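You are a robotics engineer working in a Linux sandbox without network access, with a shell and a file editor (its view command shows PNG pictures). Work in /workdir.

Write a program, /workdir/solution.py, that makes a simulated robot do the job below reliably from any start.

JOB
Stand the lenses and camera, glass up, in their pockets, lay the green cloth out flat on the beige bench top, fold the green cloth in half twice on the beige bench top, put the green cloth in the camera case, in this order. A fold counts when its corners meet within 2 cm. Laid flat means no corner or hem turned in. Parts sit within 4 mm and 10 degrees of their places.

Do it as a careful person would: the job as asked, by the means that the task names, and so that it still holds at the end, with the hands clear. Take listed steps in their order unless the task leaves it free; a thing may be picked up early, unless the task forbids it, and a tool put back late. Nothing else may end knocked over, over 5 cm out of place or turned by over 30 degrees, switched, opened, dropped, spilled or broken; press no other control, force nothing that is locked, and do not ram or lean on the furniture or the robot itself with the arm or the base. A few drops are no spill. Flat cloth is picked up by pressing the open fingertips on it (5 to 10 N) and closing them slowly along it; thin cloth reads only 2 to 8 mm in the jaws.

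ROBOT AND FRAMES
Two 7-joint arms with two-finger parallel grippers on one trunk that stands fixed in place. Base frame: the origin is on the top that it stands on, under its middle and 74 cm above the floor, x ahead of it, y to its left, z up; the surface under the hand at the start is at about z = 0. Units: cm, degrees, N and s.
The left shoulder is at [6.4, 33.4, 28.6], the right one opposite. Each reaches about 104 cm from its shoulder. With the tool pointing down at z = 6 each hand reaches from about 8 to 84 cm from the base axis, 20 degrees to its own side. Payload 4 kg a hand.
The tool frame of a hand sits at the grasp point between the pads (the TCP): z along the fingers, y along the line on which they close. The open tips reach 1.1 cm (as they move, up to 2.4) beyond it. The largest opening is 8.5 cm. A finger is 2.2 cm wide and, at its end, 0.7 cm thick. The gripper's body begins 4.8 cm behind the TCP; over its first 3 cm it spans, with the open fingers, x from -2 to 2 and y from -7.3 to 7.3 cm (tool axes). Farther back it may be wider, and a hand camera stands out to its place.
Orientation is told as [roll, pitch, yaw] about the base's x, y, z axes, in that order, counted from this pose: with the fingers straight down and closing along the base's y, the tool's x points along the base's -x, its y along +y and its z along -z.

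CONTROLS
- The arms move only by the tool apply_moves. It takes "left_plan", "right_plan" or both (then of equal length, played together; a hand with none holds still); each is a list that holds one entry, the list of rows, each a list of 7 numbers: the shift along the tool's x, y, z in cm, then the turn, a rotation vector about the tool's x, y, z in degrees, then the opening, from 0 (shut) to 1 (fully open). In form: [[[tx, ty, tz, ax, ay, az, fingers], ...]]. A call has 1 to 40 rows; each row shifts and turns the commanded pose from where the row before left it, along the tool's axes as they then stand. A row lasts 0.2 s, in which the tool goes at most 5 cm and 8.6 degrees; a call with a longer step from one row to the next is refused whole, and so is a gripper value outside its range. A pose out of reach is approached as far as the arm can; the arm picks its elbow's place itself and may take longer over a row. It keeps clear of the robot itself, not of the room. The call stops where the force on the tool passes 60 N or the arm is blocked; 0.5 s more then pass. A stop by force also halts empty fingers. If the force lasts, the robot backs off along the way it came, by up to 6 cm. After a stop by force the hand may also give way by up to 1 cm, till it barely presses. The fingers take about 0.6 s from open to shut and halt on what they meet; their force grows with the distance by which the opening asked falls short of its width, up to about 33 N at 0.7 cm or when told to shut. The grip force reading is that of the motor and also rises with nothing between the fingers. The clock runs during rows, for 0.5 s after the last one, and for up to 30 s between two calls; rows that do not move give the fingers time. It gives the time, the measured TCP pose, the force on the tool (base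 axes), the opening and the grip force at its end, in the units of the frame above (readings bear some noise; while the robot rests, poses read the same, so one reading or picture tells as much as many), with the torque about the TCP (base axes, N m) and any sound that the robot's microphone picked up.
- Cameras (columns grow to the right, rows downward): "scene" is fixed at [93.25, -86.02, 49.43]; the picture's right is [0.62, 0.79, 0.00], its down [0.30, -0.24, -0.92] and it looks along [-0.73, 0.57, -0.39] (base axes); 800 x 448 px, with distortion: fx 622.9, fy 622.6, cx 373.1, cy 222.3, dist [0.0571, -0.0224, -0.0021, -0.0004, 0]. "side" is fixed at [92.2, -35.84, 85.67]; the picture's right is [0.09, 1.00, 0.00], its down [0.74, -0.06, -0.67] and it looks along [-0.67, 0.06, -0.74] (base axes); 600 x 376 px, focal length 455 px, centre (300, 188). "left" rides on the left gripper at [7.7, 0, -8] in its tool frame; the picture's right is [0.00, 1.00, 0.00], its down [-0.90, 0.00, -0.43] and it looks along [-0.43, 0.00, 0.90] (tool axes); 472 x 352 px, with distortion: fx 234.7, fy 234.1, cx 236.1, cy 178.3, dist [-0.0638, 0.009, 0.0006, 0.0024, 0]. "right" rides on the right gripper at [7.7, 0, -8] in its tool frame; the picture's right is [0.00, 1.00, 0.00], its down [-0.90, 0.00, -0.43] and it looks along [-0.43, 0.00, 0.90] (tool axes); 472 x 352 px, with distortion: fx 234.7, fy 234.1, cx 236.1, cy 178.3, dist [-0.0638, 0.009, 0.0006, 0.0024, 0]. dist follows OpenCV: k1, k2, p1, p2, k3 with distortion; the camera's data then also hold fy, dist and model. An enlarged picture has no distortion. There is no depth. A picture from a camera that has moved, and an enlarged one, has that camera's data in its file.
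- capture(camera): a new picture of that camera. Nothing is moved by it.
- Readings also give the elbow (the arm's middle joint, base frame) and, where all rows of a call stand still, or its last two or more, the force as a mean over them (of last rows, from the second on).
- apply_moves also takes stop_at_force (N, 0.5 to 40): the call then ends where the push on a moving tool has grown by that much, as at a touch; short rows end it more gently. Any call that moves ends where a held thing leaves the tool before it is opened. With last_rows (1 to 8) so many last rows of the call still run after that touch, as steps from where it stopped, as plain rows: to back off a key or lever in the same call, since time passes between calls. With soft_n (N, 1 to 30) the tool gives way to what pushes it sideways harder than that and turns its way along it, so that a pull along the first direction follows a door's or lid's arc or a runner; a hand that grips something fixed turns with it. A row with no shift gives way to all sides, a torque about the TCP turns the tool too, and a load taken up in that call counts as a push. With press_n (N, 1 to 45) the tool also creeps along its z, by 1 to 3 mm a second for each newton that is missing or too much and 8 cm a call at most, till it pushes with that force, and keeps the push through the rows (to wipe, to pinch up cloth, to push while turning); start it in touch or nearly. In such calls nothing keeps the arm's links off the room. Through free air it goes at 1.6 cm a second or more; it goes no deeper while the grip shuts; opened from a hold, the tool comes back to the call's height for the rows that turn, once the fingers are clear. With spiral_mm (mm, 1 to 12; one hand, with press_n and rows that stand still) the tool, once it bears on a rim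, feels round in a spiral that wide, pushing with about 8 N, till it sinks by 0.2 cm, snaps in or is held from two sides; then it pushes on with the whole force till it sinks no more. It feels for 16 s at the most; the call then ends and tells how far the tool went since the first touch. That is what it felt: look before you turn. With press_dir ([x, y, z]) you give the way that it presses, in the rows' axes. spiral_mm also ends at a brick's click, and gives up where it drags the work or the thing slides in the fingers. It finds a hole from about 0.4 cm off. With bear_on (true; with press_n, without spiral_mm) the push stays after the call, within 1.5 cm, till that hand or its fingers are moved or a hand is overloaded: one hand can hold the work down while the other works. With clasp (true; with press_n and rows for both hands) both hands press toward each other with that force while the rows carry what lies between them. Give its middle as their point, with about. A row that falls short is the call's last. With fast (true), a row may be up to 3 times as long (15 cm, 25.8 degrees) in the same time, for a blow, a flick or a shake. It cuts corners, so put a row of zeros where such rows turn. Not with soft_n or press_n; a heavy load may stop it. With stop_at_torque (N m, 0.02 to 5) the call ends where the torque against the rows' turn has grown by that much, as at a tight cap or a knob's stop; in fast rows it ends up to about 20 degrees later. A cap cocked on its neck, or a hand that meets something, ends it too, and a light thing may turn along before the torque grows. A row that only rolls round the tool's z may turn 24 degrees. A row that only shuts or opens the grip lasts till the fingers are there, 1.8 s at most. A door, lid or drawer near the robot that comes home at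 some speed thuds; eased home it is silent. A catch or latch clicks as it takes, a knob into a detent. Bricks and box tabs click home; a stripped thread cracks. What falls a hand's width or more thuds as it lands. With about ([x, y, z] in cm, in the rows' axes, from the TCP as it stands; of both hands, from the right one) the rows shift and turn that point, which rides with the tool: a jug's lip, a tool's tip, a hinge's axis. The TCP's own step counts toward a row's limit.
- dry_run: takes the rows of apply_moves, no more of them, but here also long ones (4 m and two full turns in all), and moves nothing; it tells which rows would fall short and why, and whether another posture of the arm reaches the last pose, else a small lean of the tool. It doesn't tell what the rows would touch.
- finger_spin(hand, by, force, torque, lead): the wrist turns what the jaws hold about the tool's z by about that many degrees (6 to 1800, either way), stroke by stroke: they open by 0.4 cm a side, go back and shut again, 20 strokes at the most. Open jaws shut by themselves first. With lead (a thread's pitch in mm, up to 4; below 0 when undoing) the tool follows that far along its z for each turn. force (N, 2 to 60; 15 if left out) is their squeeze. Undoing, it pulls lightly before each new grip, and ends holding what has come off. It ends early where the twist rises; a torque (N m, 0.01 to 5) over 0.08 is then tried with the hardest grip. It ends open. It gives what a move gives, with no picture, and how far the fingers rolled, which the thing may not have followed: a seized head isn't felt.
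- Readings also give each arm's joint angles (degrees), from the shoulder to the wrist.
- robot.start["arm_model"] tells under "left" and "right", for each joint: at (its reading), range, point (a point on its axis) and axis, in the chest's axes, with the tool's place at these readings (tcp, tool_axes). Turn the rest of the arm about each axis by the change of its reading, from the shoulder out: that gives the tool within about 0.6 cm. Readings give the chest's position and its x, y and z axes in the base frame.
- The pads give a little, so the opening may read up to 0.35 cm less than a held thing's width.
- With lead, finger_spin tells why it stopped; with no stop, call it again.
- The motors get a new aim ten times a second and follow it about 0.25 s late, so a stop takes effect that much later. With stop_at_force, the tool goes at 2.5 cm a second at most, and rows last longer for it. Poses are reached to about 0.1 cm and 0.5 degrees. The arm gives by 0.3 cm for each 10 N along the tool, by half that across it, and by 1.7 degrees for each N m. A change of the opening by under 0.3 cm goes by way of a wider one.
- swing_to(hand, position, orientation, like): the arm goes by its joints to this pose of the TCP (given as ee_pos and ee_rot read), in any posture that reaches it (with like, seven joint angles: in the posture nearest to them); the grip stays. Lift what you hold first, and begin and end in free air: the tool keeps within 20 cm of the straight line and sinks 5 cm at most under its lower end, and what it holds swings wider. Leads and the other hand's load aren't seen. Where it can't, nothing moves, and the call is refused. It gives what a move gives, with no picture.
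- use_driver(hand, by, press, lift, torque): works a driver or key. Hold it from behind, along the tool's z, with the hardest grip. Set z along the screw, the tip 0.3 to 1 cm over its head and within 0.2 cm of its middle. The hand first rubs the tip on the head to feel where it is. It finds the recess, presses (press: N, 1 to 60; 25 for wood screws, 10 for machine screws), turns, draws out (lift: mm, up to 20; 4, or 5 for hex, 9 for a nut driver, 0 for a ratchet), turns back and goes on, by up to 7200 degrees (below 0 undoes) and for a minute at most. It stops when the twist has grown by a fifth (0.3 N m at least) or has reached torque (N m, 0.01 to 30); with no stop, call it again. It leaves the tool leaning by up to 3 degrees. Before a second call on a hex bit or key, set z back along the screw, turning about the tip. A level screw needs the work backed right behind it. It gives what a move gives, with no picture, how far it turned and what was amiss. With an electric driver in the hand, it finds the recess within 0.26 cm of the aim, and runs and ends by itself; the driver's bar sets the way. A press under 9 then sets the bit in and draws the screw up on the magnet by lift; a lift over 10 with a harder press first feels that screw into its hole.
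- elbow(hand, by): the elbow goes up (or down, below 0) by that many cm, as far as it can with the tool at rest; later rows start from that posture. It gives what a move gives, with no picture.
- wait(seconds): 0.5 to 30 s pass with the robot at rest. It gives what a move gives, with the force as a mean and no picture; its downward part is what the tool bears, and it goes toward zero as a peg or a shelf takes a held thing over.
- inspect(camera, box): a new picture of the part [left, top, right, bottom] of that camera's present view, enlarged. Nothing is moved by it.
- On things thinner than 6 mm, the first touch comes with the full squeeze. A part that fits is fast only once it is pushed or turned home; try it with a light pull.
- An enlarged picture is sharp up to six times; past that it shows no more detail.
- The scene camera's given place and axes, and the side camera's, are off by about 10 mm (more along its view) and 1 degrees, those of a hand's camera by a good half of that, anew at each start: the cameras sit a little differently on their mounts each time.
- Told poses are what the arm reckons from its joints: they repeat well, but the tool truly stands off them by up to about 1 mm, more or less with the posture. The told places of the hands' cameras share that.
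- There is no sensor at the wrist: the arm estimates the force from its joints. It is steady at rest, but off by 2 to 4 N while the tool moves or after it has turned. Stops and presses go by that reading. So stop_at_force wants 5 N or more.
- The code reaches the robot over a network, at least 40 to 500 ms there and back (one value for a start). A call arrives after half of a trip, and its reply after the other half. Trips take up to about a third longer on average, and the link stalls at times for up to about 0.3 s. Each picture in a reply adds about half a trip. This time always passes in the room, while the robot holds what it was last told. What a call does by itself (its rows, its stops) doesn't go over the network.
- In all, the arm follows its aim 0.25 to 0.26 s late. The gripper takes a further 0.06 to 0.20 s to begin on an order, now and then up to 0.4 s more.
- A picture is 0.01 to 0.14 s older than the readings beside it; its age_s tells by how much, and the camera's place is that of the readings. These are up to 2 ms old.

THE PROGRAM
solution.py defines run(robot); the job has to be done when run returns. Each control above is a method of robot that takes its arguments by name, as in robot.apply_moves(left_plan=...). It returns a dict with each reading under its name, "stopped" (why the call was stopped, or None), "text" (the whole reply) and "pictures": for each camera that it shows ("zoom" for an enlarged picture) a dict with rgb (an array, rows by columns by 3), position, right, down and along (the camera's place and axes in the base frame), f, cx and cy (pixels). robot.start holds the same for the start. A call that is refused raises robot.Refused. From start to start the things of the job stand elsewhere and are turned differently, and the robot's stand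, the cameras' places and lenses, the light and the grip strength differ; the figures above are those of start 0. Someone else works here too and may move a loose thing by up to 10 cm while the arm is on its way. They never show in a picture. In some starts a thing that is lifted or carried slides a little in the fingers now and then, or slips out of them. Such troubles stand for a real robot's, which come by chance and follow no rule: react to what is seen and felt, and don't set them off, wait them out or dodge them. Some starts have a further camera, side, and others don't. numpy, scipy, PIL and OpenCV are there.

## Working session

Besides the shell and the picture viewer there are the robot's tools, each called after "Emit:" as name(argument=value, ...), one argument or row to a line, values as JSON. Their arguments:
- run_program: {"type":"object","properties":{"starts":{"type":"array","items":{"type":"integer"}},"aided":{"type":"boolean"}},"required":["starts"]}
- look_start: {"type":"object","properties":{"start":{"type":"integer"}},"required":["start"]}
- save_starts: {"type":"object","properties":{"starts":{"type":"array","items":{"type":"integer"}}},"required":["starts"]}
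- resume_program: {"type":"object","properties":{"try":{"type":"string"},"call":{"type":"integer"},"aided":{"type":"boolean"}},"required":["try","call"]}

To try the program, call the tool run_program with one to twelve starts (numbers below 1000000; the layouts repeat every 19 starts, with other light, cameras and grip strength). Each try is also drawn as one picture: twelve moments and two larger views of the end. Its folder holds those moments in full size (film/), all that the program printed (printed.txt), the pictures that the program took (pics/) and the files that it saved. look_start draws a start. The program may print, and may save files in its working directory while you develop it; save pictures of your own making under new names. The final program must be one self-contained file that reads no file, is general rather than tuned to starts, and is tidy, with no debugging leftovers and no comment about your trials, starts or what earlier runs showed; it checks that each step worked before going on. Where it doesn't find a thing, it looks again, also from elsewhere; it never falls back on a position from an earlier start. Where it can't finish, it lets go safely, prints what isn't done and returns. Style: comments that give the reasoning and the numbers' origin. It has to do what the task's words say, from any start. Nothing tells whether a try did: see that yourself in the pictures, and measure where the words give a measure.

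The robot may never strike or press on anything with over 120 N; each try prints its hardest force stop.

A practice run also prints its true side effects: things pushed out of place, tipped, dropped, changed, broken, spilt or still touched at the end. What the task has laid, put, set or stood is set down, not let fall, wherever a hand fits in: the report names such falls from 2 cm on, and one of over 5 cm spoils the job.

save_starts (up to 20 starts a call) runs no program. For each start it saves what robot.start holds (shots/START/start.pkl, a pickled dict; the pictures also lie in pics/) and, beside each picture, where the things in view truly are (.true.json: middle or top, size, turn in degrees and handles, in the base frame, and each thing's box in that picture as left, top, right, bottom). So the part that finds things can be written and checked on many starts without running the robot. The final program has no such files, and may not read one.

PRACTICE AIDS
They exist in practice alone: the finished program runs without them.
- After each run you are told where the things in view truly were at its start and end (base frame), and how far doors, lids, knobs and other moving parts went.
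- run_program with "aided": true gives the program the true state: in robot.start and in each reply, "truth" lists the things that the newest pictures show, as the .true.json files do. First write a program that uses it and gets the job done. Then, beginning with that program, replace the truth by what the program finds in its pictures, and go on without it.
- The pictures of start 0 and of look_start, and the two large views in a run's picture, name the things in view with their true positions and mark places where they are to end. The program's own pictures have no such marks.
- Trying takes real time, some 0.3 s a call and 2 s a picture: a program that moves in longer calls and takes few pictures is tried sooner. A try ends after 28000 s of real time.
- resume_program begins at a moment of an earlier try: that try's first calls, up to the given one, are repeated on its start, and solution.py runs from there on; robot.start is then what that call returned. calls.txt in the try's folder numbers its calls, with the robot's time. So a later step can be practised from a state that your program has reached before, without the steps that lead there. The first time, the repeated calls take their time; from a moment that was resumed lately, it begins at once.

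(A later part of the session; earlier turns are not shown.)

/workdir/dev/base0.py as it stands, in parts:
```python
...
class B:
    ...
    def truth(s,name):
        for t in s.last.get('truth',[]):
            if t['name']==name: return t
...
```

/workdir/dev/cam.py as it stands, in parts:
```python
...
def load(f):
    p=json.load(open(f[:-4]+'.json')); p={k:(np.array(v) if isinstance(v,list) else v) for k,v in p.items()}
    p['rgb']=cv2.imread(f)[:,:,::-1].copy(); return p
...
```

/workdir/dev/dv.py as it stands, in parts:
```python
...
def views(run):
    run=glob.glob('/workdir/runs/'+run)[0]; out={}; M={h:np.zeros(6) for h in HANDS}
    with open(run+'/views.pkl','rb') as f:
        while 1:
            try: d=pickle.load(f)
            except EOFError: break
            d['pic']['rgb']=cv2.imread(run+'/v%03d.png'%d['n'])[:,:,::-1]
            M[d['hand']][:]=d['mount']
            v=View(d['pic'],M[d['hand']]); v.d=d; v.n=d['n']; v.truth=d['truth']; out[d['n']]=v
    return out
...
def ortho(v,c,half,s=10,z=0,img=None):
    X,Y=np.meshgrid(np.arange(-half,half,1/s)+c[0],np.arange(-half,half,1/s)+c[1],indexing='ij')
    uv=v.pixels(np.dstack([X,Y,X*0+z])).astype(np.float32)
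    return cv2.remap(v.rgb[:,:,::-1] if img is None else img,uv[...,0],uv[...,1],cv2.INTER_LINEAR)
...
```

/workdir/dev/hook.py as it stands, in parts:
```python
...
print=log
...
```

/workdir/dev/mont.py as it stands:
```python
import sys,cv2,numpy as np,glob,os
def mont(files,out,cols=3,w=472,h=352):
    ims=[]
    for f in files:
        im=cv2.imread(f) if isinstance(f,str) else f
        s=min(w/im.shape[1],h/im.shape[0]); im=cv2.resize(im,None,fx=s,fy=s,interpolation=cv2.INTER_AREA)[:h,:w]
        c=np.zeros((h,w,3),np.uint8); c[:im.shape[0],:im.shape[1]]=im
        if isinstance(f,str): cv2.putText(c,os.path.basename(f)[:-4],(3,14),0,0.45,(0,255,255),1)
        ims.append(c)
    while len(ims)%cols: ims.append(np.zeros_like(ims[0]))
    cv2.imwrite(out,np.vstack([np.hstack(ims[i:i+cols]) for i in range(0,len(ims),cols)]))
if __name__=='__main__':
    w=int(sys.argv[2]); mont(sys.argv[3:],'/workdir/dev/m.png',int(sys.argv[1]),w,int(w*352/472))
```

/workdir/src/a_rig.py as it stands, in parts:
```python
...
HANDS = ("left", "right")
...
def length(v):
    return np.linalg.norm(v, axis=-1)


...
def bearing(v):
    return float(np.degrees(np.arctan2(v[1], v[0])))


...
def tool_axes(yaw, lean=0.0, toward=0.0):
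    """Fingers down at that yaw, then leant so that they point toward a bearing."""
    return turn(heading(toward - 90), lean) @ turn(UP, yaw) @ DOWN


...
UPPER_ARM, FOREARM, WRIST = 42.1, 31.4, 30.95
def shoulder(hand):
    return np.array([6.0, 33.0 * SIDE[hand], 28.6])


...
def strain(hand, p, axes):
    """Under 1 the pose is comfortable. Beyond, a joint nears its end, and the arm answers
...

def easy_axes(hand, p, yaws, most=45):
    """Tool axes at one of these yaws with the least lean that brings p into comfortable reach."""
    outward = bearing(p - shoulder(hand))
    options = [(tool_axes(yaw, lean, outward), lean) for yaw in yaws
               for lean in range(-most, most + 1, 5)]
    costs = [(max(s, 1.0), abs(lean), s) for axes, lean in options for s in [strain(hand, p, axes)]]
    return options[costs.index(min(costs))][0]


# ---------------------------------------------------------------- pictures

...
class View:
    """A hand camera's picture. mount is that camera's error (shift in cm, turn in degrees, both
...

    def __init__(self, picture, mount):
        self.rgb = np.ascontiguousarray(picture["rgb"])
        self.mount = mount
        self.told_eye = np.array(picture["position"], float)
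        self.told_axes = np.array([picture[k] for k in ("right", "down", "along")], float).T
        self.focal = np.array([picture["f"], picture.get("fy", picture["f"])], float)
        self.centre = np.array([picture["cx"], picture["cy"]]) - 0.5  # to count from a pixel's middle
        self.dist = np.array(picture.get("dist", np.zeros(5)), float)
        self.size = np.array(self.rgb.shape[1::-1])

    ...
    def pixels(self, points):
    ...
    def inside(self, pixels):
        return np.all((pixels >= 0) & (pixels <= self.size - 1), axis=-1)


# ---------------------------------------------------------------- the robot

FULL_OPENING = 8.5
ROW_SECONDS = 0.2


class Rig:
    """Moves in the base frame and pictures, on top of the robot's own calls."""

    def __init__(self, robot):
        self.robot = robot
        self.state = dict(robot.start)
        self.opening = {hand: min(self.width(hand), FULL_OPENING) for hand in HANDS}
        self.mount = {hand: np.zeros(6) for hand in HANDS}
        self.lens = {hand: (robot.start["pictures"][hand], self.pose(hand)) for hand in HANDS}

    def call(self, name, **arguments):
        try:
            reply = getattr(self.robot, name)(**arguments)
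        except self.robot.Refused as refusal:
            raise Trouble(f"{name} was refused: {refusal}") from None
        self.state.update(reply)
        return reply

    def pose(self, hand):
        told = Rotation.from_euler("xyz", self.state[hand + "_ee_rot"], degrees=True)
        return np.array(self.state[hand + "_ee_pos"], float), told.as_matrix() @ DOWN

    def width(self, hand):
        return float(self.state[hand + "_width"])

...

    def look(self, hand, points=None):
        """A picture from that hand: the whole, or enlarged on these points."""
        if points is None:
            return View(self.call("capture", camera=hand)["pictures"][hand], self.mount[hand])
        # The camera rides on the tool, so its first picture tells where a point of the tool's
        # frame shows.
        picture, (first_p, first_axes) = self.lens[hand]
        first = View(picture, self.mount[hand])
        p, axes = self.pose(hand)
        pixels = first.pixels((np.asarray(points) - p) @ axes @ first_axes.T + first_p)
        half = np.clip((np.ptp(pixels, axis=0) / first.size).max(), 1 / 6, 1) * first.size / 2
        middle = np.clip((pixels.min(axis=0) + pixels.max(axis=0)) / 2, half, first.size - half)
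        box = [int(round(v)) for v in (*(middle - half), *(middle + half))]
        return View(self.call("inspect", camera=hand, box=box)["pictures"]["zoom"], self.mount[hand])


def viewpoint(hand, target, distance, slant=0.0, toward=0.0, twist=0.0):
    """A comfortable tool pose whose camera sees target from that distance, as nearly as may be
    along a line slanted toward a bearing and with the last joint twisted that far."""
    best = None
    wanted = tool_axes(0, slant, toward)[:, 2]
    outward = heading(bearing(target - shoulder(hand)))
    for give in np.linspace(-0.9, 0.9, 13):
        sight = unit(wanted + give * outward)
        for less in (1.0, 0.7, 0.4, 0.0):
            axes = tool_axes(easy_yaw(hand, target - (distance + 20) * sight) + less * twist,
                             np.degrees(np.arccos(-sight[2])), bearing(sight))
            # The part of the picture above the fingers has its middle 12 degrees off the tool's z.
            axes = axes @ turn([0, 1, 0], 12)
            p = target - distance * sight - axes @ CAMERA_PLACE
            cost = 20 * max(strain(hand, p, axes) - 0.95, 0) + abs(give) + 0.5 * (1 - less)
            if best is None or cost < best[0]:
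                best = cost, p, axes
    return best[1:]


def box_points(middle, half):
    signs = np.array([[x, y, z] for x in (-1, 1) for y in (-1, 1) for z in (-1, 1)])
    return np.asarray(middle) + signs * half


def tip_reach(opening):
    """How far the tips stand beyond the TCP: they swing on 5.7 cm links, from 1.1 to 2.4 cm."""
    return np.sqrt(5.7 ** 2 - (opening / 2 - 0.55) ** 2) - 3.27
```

```bash
cd /workdir && for s in 0 3 4 5 7 13; do grep -E "PINCH" runs/007_start$s/log.txt | tr '\n' ' '; echo; grep CLOTH runs/007_start$s/log.txt | tail -3; done; cat > dev/t5.py <<'E'
from dv import *
ims=[]
for s in (0,3,4,5,7,13):
    V=views(f'007_start{s}'); v=V[max(V)]; c=np.mean(v.truth['green cloth']['own_corners'],axis=0)
    ims.append(ortho(v,c,22,11))
mont(ims,'/workdir/dev/m.png',3,484,484)
mont([f'/workdir/runs/007_start{s}/v{n:03d}.png' for n in (13,15) for s in (0,3,4,5,7,13)],'/workdir/dev/m2.png',6,250,186)
E
cd dev && python3 t5.py
```

```text
PINCH var 0 ok 0.27 PINCH var 0 ok 0.27 PINCH var 0 ok 0.2 
CLOTH [[22.6, -28.9, 36.1], [22.1, -54.2, 36.4], [22.3, -54.7, 5.5], [17.2, -27.8, 13.1]] 37.4 0.15 
CLOTH [[53.9, -28.2, 2.4], [53.0, -54.4, 1.9], [21.3, -53.6, 0.1], [35.3, -26.0, 0.1]] 3.2 0.76 
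CLOTH [[55.2, -25.7, 0.9], [54.5, -55.6, 0.4], [21.2, -53.8, 0.1], [35.3, -26.0, 0.1]] 2.7 0.78 
PINCH var 0 ok 0.87 PINCH var 0 ok 0.15 PINCH var 0 ok 0.25 
CLOTH [[22.1, 0.5, 35.4], [21.7, -24.5, 36.6], [26.5, -29.9, 7.3], [25.9, 0.1, 4.0]] 37.7 0.21 
CLOTH [[53.0, 0.7, 0.9], [53.0, -24.3, 1.9], [24.5, -32.3, 0.1], [25.8, 1.7, 0.1]] 2.5 0.83 
CLOTH [[54.5, 2.8, 0.1], [54.7, -25.8, 0.9], [24.5, -32.3, 0.1], [25.7, 1.7, 0.1]] 2.3 0.86 
PINCH var 1 ok 0.68 PINCH var 1 ok 0.16 PINCH var 1 ok 0.21 
CLOTH [[22.5, -29.7, 36.1], [21.1, -57.4, 34.1], [21.7, -61.1, 4.0], [21.3, -28.9, 6.7]] 37.8 0.16 
CLOTH [[53.5, -28.9, 1.2], [51.7, -57.2, 0.1], [25.8, -61.6, 0.1], [26.2, -28.1, 0.1]] 2.6 0.81 
CLOTH [[53.4, -26.4, 1.4], [52.2, -57.4, 0.1], [25.8, -61.6, 0.1], [26.2, -28.1, 0.1]] 2.6 0.84 
PINCH var 2 ok 0.21 PINCH var 2 ok 0.15 PINCH var 2 ok 0.15 
CLOTH [[22.5, -29.2, 37.6], [21.1, -26.9, 4.7], [14.8, -59.0, 3.9], [22.0, -55.2, 35.6]] 37.6 0.12 
CLOTH [[53.6, -28.8, 2.7], [28.6, -26.8, 0.1], [19.6, -59.7, 0.1], [53.0, -55.4, 1.0]] 2.7 0.78 
CLOTH [[53.4, -27.5, 3.9], [28.6, -26.8, 0.1], [19.6, -59.7, 0.1], [53.8, -56.0, 0.1]] 3.9 0.78 
PINCH var 2 ok 0.24 PINCH var 2 ok 0.17 PINCH var 2 ok 0.17 
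CLOTH [[22.3, 1.2, 37.0], [21.5, -25.5, 37.6], [21.5, -30.4, 3.9], [24.5, 0.8, 4.1]] 37.6 0.14 
CLOTH [[53.4, 1.4, 2.5], [52.6, -25.7, 2.9], [25.6, -30.1, 0.1], [28.1, 4.7, 0.2]] 2.9 0.8 
CLOTH [[55.1, 2.5, 1.6], [54.6, -27.1, 0.9], [25.6, -30.1, 0.1], [28.1, 4.7, 0.2]] 2.5 0.81 
PINCH var 1 ok 0.23 PINCH var 1 ok 0.16 PINCH var 1 ok 0.16 
CLOTH [[22.5, -29.0, 37.1], [18.1, -27.1, 3.3], [17.6, -59.9, 3.6], [21.8, -55.3, 35.6]] 37.1 0.18 
CLOTH [[53.3, -28.7, 2.5], [21.4, -26.3, 0.1], [20.4, -60.5, 0.6], [53.1, -55.4, 1.1]] 2.5 0.86 
CLOTH [[55.4, -27.9, 1.0], [21.4, -26.3, 0.1], [20.4, -60.5, 0.6], [54.2, -56.3, 0.1]] 2.5 0.87 
```

View /workdir/dev/m.png

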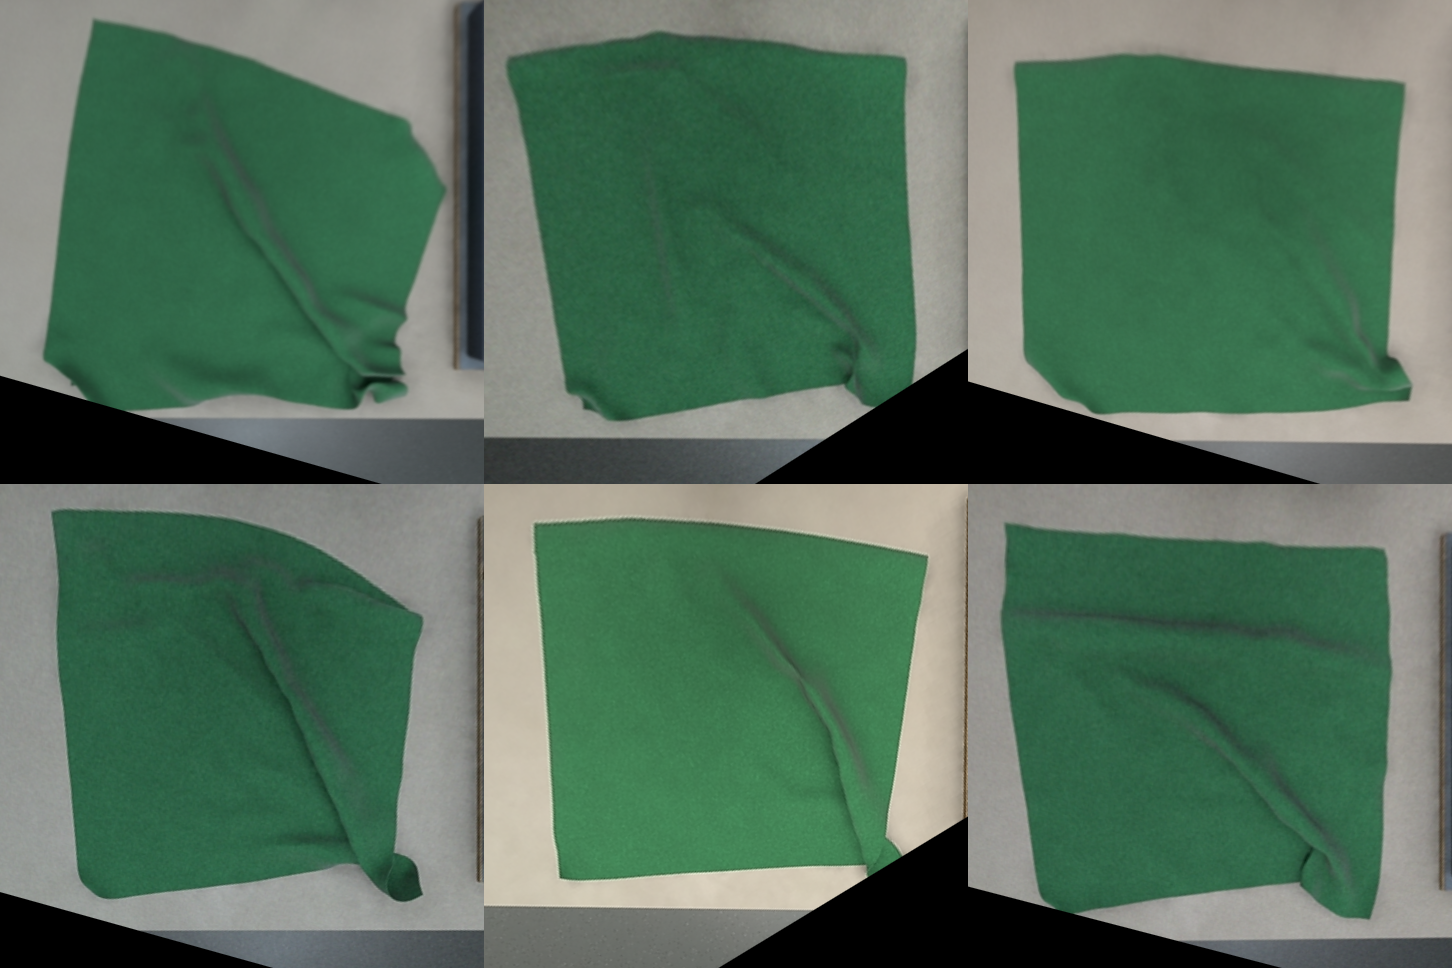

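View /workdir/dev/m2.png

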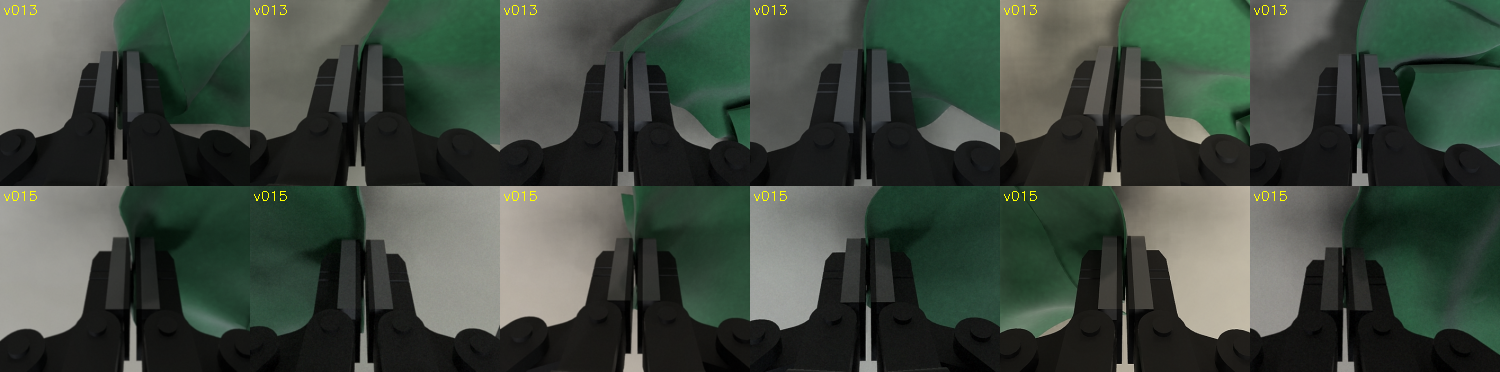

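```bash
cd /workdir
cat > dev/t5.py <<'E'
from dv import *
import json
ims=[]
for s in (0,1,2,5,6,10):
    st=pickle.load(open(f'/workdir/shots/{s}/start.pkl','rb'))
    for cam in ('scene','side'):
        if cam not in st['pictures']: continue
        v=View(st['pictures'][cam],np.zeros(6))
        for h in HANDS:
            p=np.array(st[h+'_ee_pos']); c=v.pixels(p+[0,0,10]); r=int(17*v.focal[0]/length(p-v.eye))
            if v.inside(c-0.5*r) and v.inside(c+0.5*r):
                ims.append(cv2.resize(cv2.getRectSubPix(v.rgb[:,:,::-1].copy(),(2*r,2*r),tuple(c)),(400,400),interpolation=cv2.INTER_CUBIC)); print(s,cam,h,v.eye-p)
fs=sorted(glob.glob('/workdir/runs/007_start0/film/*.png'))
print(fs)
ims=ims[:4]
for k in (4,6,8,10): 
    im=cv2.imread(fs[k]); ims.append(cv2.resize(im[40:,100:100+im.shape[0]-40],(400,400)))
mont(ims,'/workdir/dev/m.png',4,400,400)
E
cd dev && python3 t5.py
```

```text
0 side left [ 46.22 -35.29  49.45]
0 side right [50.42  7.75 55.19]
1 side left [ 61.06 -10.6   48.75]
1 side right [70.41 36.   45.37]
2 side left [  35.2  -113.24  114.35]
2 side right [ 38.89 -56.62 115.69]
5 scene left [105.47  26.55  30.77]
5 scene right [105.47  74.84  18.21]
5 side left [ 81.24 -46.84  85.77]
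5 side right [81.24  1.45 73.21]
6 side left [56.19 21.52 80.  ]
6 side right [54.96 69.84 84.29]
10 side left [ 49.3  -44.76  35.04]
10 side right [53.83 -1.7  34.95]
['/workdir/runs/007_start0/film/00_0s.png', '/workdir/runs/007_start0/film/01_18s.png', '/workdir/runs/007_start0/film/02_32s.png', '/workdir/runs/007_start0/film/03_48s.png', '/workdir/runs/007_start0/film/04_60s.png', '/workdir/runs/007_start0/film/05_72s.png', '/workdir/runs/007_start0/film/06_85s.png', '/workdir/runs/007_start0/film/07_109s.png', '/workdir/runs/007_start0/film/08_116s.png', '/workdir/runs/007_start0/film/09_132s.png', '/workdir/runs/007_start0/film/10_147s.png', '/workdir/runs/007_start0/film/11_157s.png']
```

View /workdir/dev/m.png

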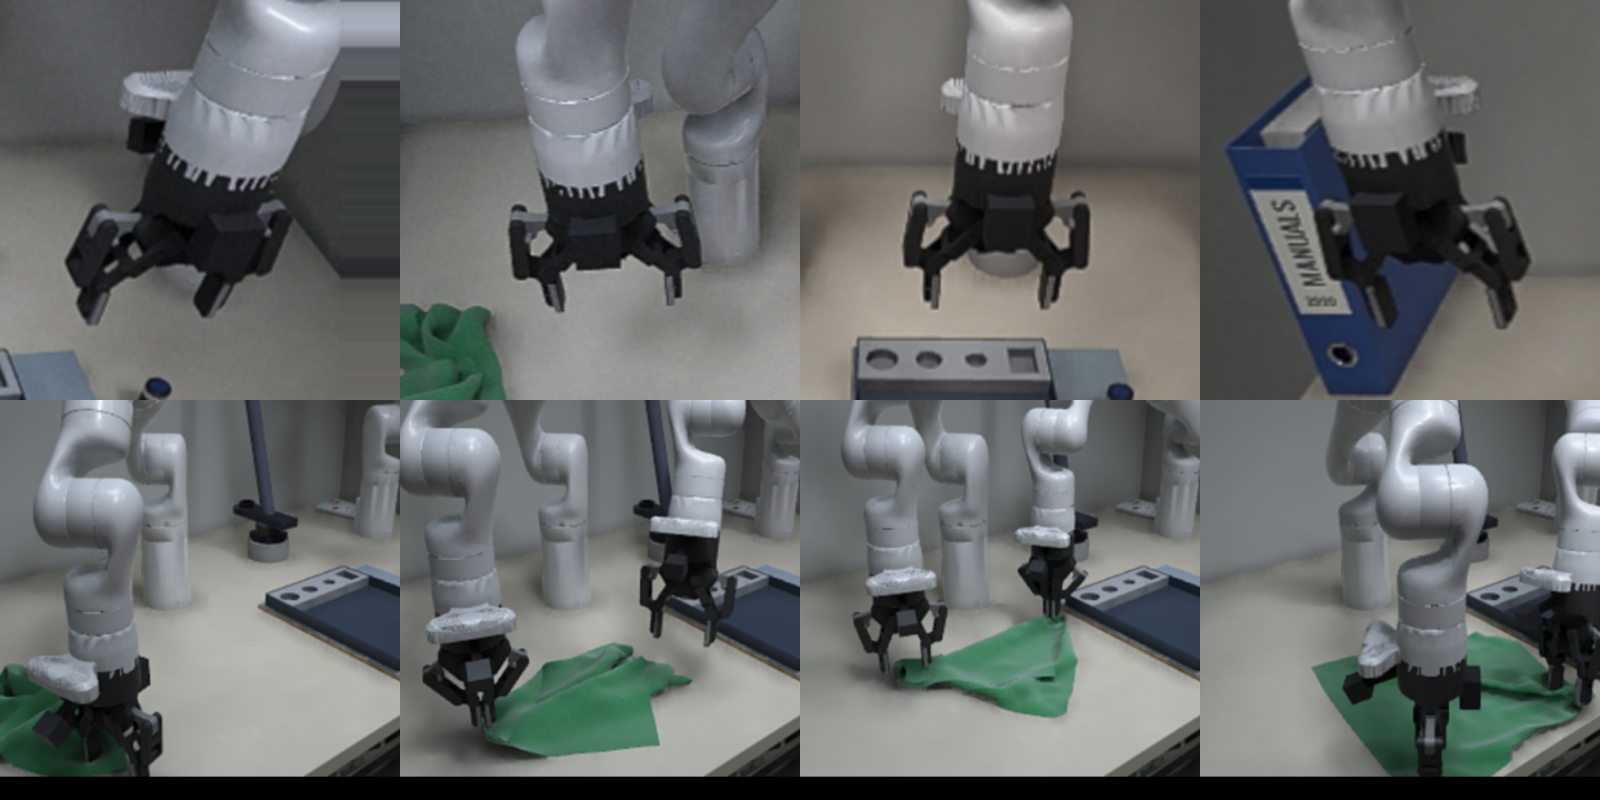

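```bash
cd /workdir && python3 - <<'E'
import re
s=open('src/a_rig.py').read()
old=s[s.index('def easy_axes('):s.index('# ---------------------------------------------------------------- pictures')]
new='''def tip_reach(opening):
    """How far the tips stand beyond the TCP: they swing on 5.7 cm links, from 1.1 to 2.4 cm."""
    return np.sqrt(5.7 ** 2 - (opening / 2 - 0.55) ** 2) - 3.27


def easy_pose(hand, tip, yaw):
    """The pose with the shut fingertips at tip, leant as little as comfortable reach allows."""
    outward = bearing(tip - shoulder(hand))
    best = None
    for lean in np.arange(-45, 56, 2.5):
        axes = tool_axes(yaw, lean, outward)
        p = tip - tip_reach(0) * axes[:, 2]
        cost = max(strain(hand, p, axes), 0.92) + abs(lean) / 400
        if best is None or cost < best[0]:
            best = cost, p, axes
    return best[1:]


def hand_balls(p, axes, opening):
    """Middles and radii of balls that cover the hand behind its pads: links, knuckles, camera,
    the two boxes on the wrist, the body and the wrist joint."""
    balls = np.array([ball for s in (-1, 1) for ball in (
        (0, s * (opening / 2 + 1.3), tip_reach(opening) - 5.4, 1.9), (0, s * 5.2, -7.0, 2.1),
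        (6.5, s * 3.0, -15.0, 2.3))] + [
        (8.2, 0, -9.3, 2.3), (-4.8, 0, -11.0, 2.2), (0, 0, -10.0, 4.0), (0, 0, -16.0, 4.3),
        (0, 0, -23.0, 4.5), (0, 0, -WRIST, 6.0)])
    return p + balls[:, :3] @ axes.T, balls[:, 3]


'''
s=s.replace(old,new)
s=s[:s.rindex('\n\ndef tip_reach')]
s=s.replace('''    def __init__(self, picture, mount):
        self.rgb''','''    def __init__(self, picture, mount, tool, opening):
        self.tool, self.opening = tool, opening
        self.rgb''')
s=s.replace('''        return np.all((pixels >= 0) & (pixels <= self.size - 1), axis=-1)
''','''        return np.all((pixels >= 0) & (pixels <= self.size - 1), axis=-1)

    def cover(self, bodies):
        """A mask of the pixels that these convex bodies, each given by points, cover."""
        mask = np.zeros(self.rgb.shape[:2], np.uint8)
        for points in bodies:
            hull = cv2.convexHull(np.clip(self.pixels(points), -2e4, 2e4).round().astype(np.int32))
            cv2.fillConvexPoly(mask, hull, 1)
        return mask

    def fingers(self):
        """A mask of the hand's own pads and links, with 0.1 cm to spare."""
        p, axes = self.tool
        gap, tip = self.opening / 2, tip_reach(self.opening)
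        return self.cover(p + box_points(middle, half) @ axes.T for s in (-1, 1) for middle, half in (
            ((0, s * (gap + 0.4), tip - 1.9), (1.2, 0.5, 2.0)),
            ((0, s * (gap + 1.1), tip - 2.6), (0.9, 0.6, 2.2)),
            ((0, s * (gap + 1.6), tip - 6.2), (2.0, 1.8, 2.4))))
''')
old=s[s.index('    def look(self'):s.index('def viewpoint(')]
new='''    def look(self, hand, points=None):
        """A picture from that hand: the whole, or enlarged on these points."""
        p, axes = self.pose(hand)
        if points is None:
            picture = self.call("capture", camera=hand)["pictures"][hand]
        else:
            # The camera rides on the tool, so its first picture tells where a point of the
            # tool's frame shows.
            first = self.first_view[hand]
            pixels = first.pixels((np.asarray(points) - p) @ axes @ first.tool[1].T + first.tool[0])
            half = np.clip((np.ptp(pixels, axis=0) / first.size).max(), 1 / 6, 1) * first.size / 2
            middle = np.clip((pixels.min(axis=0) + pixels.max(axis=0)) / 2, half, first.size - half)
            box = [int(round(v)) for v in (*(middle - half), *(middle + half))]
            picture = self.call("inspect", camera=hand, box=box)["pictures"]["zoom"]
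        return View(picture, self.mount[hand], (p, axes), self.width(hand))


'''
s=s.replace(old,new)
s=s.replace('''        self.lens = {hand: (robot.start["pictures"][hand], self.pose(hand)) for hand in HANDS}
''','''        self.first_view = {hand: View(robot.start["pictures"][hand], self.mount[hand],
                                      self.pose(hand), self.width(hand)) for hand in HANDS}
''')
open('src/a_rig.py','w').write(s)
s=open('dev/dv.py').read()
s=s.replace("v=View(d['pic'],M[d['hand']]);","v=View(d['pic'],M[d['hand']],d['pose'][d['hand']],d['width'][d['hand']]);")
open('dev/dv.py','w').write(s)
E
tail -8 src/a_rig.py
cat > dev/t5.py <<'E'
from dv import *
ims=[]
for s,n in ((0,16),(5,15),(7,12),(13,13),(3,14),(4,16)):
    v=views(f'007_start{s}')[n]; im=v.rgb[:,:,::-1].copy(); im=(255*(im/255)**.6).astype(np.uint8)
    cs,_=cv2.findContours(v.fingers(),cv2.RETR_LIST,cv2.CHAIN_APPROX_NONE); cv2.drawContours(im,cs,-1,(0,0,255),1); ims.append(im); print(v.mount)
mont(ims,'/workdir/dev/m.png',3)
import json
T={}
for s in range(19):
    for f in glob.glob(f'/workdir/shots/{s}/pics/*.true.json'):
        for t in json.load(open(f))['things']:
            if t['name']=='green cloth': T[s]=t['centre'][:2]
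            if t['name']=='beige bench top': b=t['top'],t['size'],t['yaw']
    print(s,T.get(s),b)
print(T)
E
cd dev && python3 t5.py
```

```text
            if best is None or cost < best[0]:
                best = cost, p, axes
    return best[1:]


def box_points(middle, half):
    signs = np.array([[x, y, z] for x in (-1, 1) for y in (-1, 1) for z in (-1, 1)])
    return np.asarray(middle) + signs * half
[ 0.13 -0.44 -0.11 -0.17 -0.24  0.12]
[-0.29  0.56 -1.75  0.5   0.69  0.83]
[ 0.42  0.    0.18 -0.89  0.2   0.23]
[-0.54 -0.86 -0.18 -0.48  0.19 -0.02]
[-0.44 -0.02 -0.63  0.15 -0.03 -0.05]
[ 0.95  0.2  -0.07 -0.52 -1.56 -0.65]
0 [27.1, -67.5] ([16.5, -19.5, 0.0], [144.0, 80.0], 90.0)
1 [28.1, -77.1] ([16.5, -19.5, 0.0], [144.0, 80.0], 90.0)
2 [24.6, -73.0] ([16.5, -19.5, 0.0], [144.0, 80.0], 90.0)
3 [23.2, -37.6] ([16.5, 10.5, 0.0], [144.0, 80.0], 90.0)
4 [26.1, -71.9] ([16.5, -19.5, 0.0], [144.0, 80.0], 90.0)
5 [21.8, -78.6] ([16.5, -19.5, 0.0], [144.0, 80.0], 90.0)
6 [28.1, -74.6] ([16.5, -19.5, 0.0], [144.0, 80.0], 90.0)
7 [28.6, -42.7] ([16.5, 10.5, 0.0], [144.0, 80.0], 90.0)
8 [22.5, -44.7] ([16.5, 10.5, 0.0], [144.0, 80.0], 90.0)
9 [24.8, -38.3] ([16.5, 10.5, 0.0], [144.0, 80.0], 90.0)
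10 [24.9, -75.2] ([16.5, -19.5, 0.0], [144.0, 80.0], 90.0)
11 [27.0, -72.6] ([16.5, -19.5, 0.0], [144.0, 80.0], 90.0)
12 [28.9, -43.8] ([16.5, 10.5, 0.0], [144.0, 80.0], 90.0)
13 [28.2, -78.8] ([16.5, -19.5, 0.0], [144.0, 80.0], 90.0)
14 [22.5, -39.7] ([16.5, 10.5, 0.0], [144.0, 80.0], 90.0)
15 [24.3, -77.2] ([16.5, -19.5, 0.0], [144.0, 80.0], 90.0)
16 [18.4, -73.6] ([16.5, -19.5, 0.0], [144.0, 80.0], 90.0)
17 [23.0, -74.4] ([16.5, -19.5, 0.0], [144.0, 80.0], 90.0)
18 [18.5, -43.6] ([16.5, 10.5, 0.0], [144.0, 80.0], 90.0)
{0: [27.1, -67.5], 1: [28.1, -77.1], 2: [24.6, -73.0], 3: [23.2, -37.6], 4: [26.1, -71.9], 5: [21.8, -78.6], 6: [28.1, -74.6], 7: [28.6, -42.7], 8: [22.5, -44.7], 9: [24.8, -38.3], 10: [24.9, -75.2], 11: [27.0, -72.6], 12: [28.9, -43.8], 13: [28.2, -78.8], 14: [22.5, -39.7], 15: [24.3, -77.2], 16: [18.4, -73.6], 17: [23.0, -74.4], 18: [18.5, -43.6]}
```

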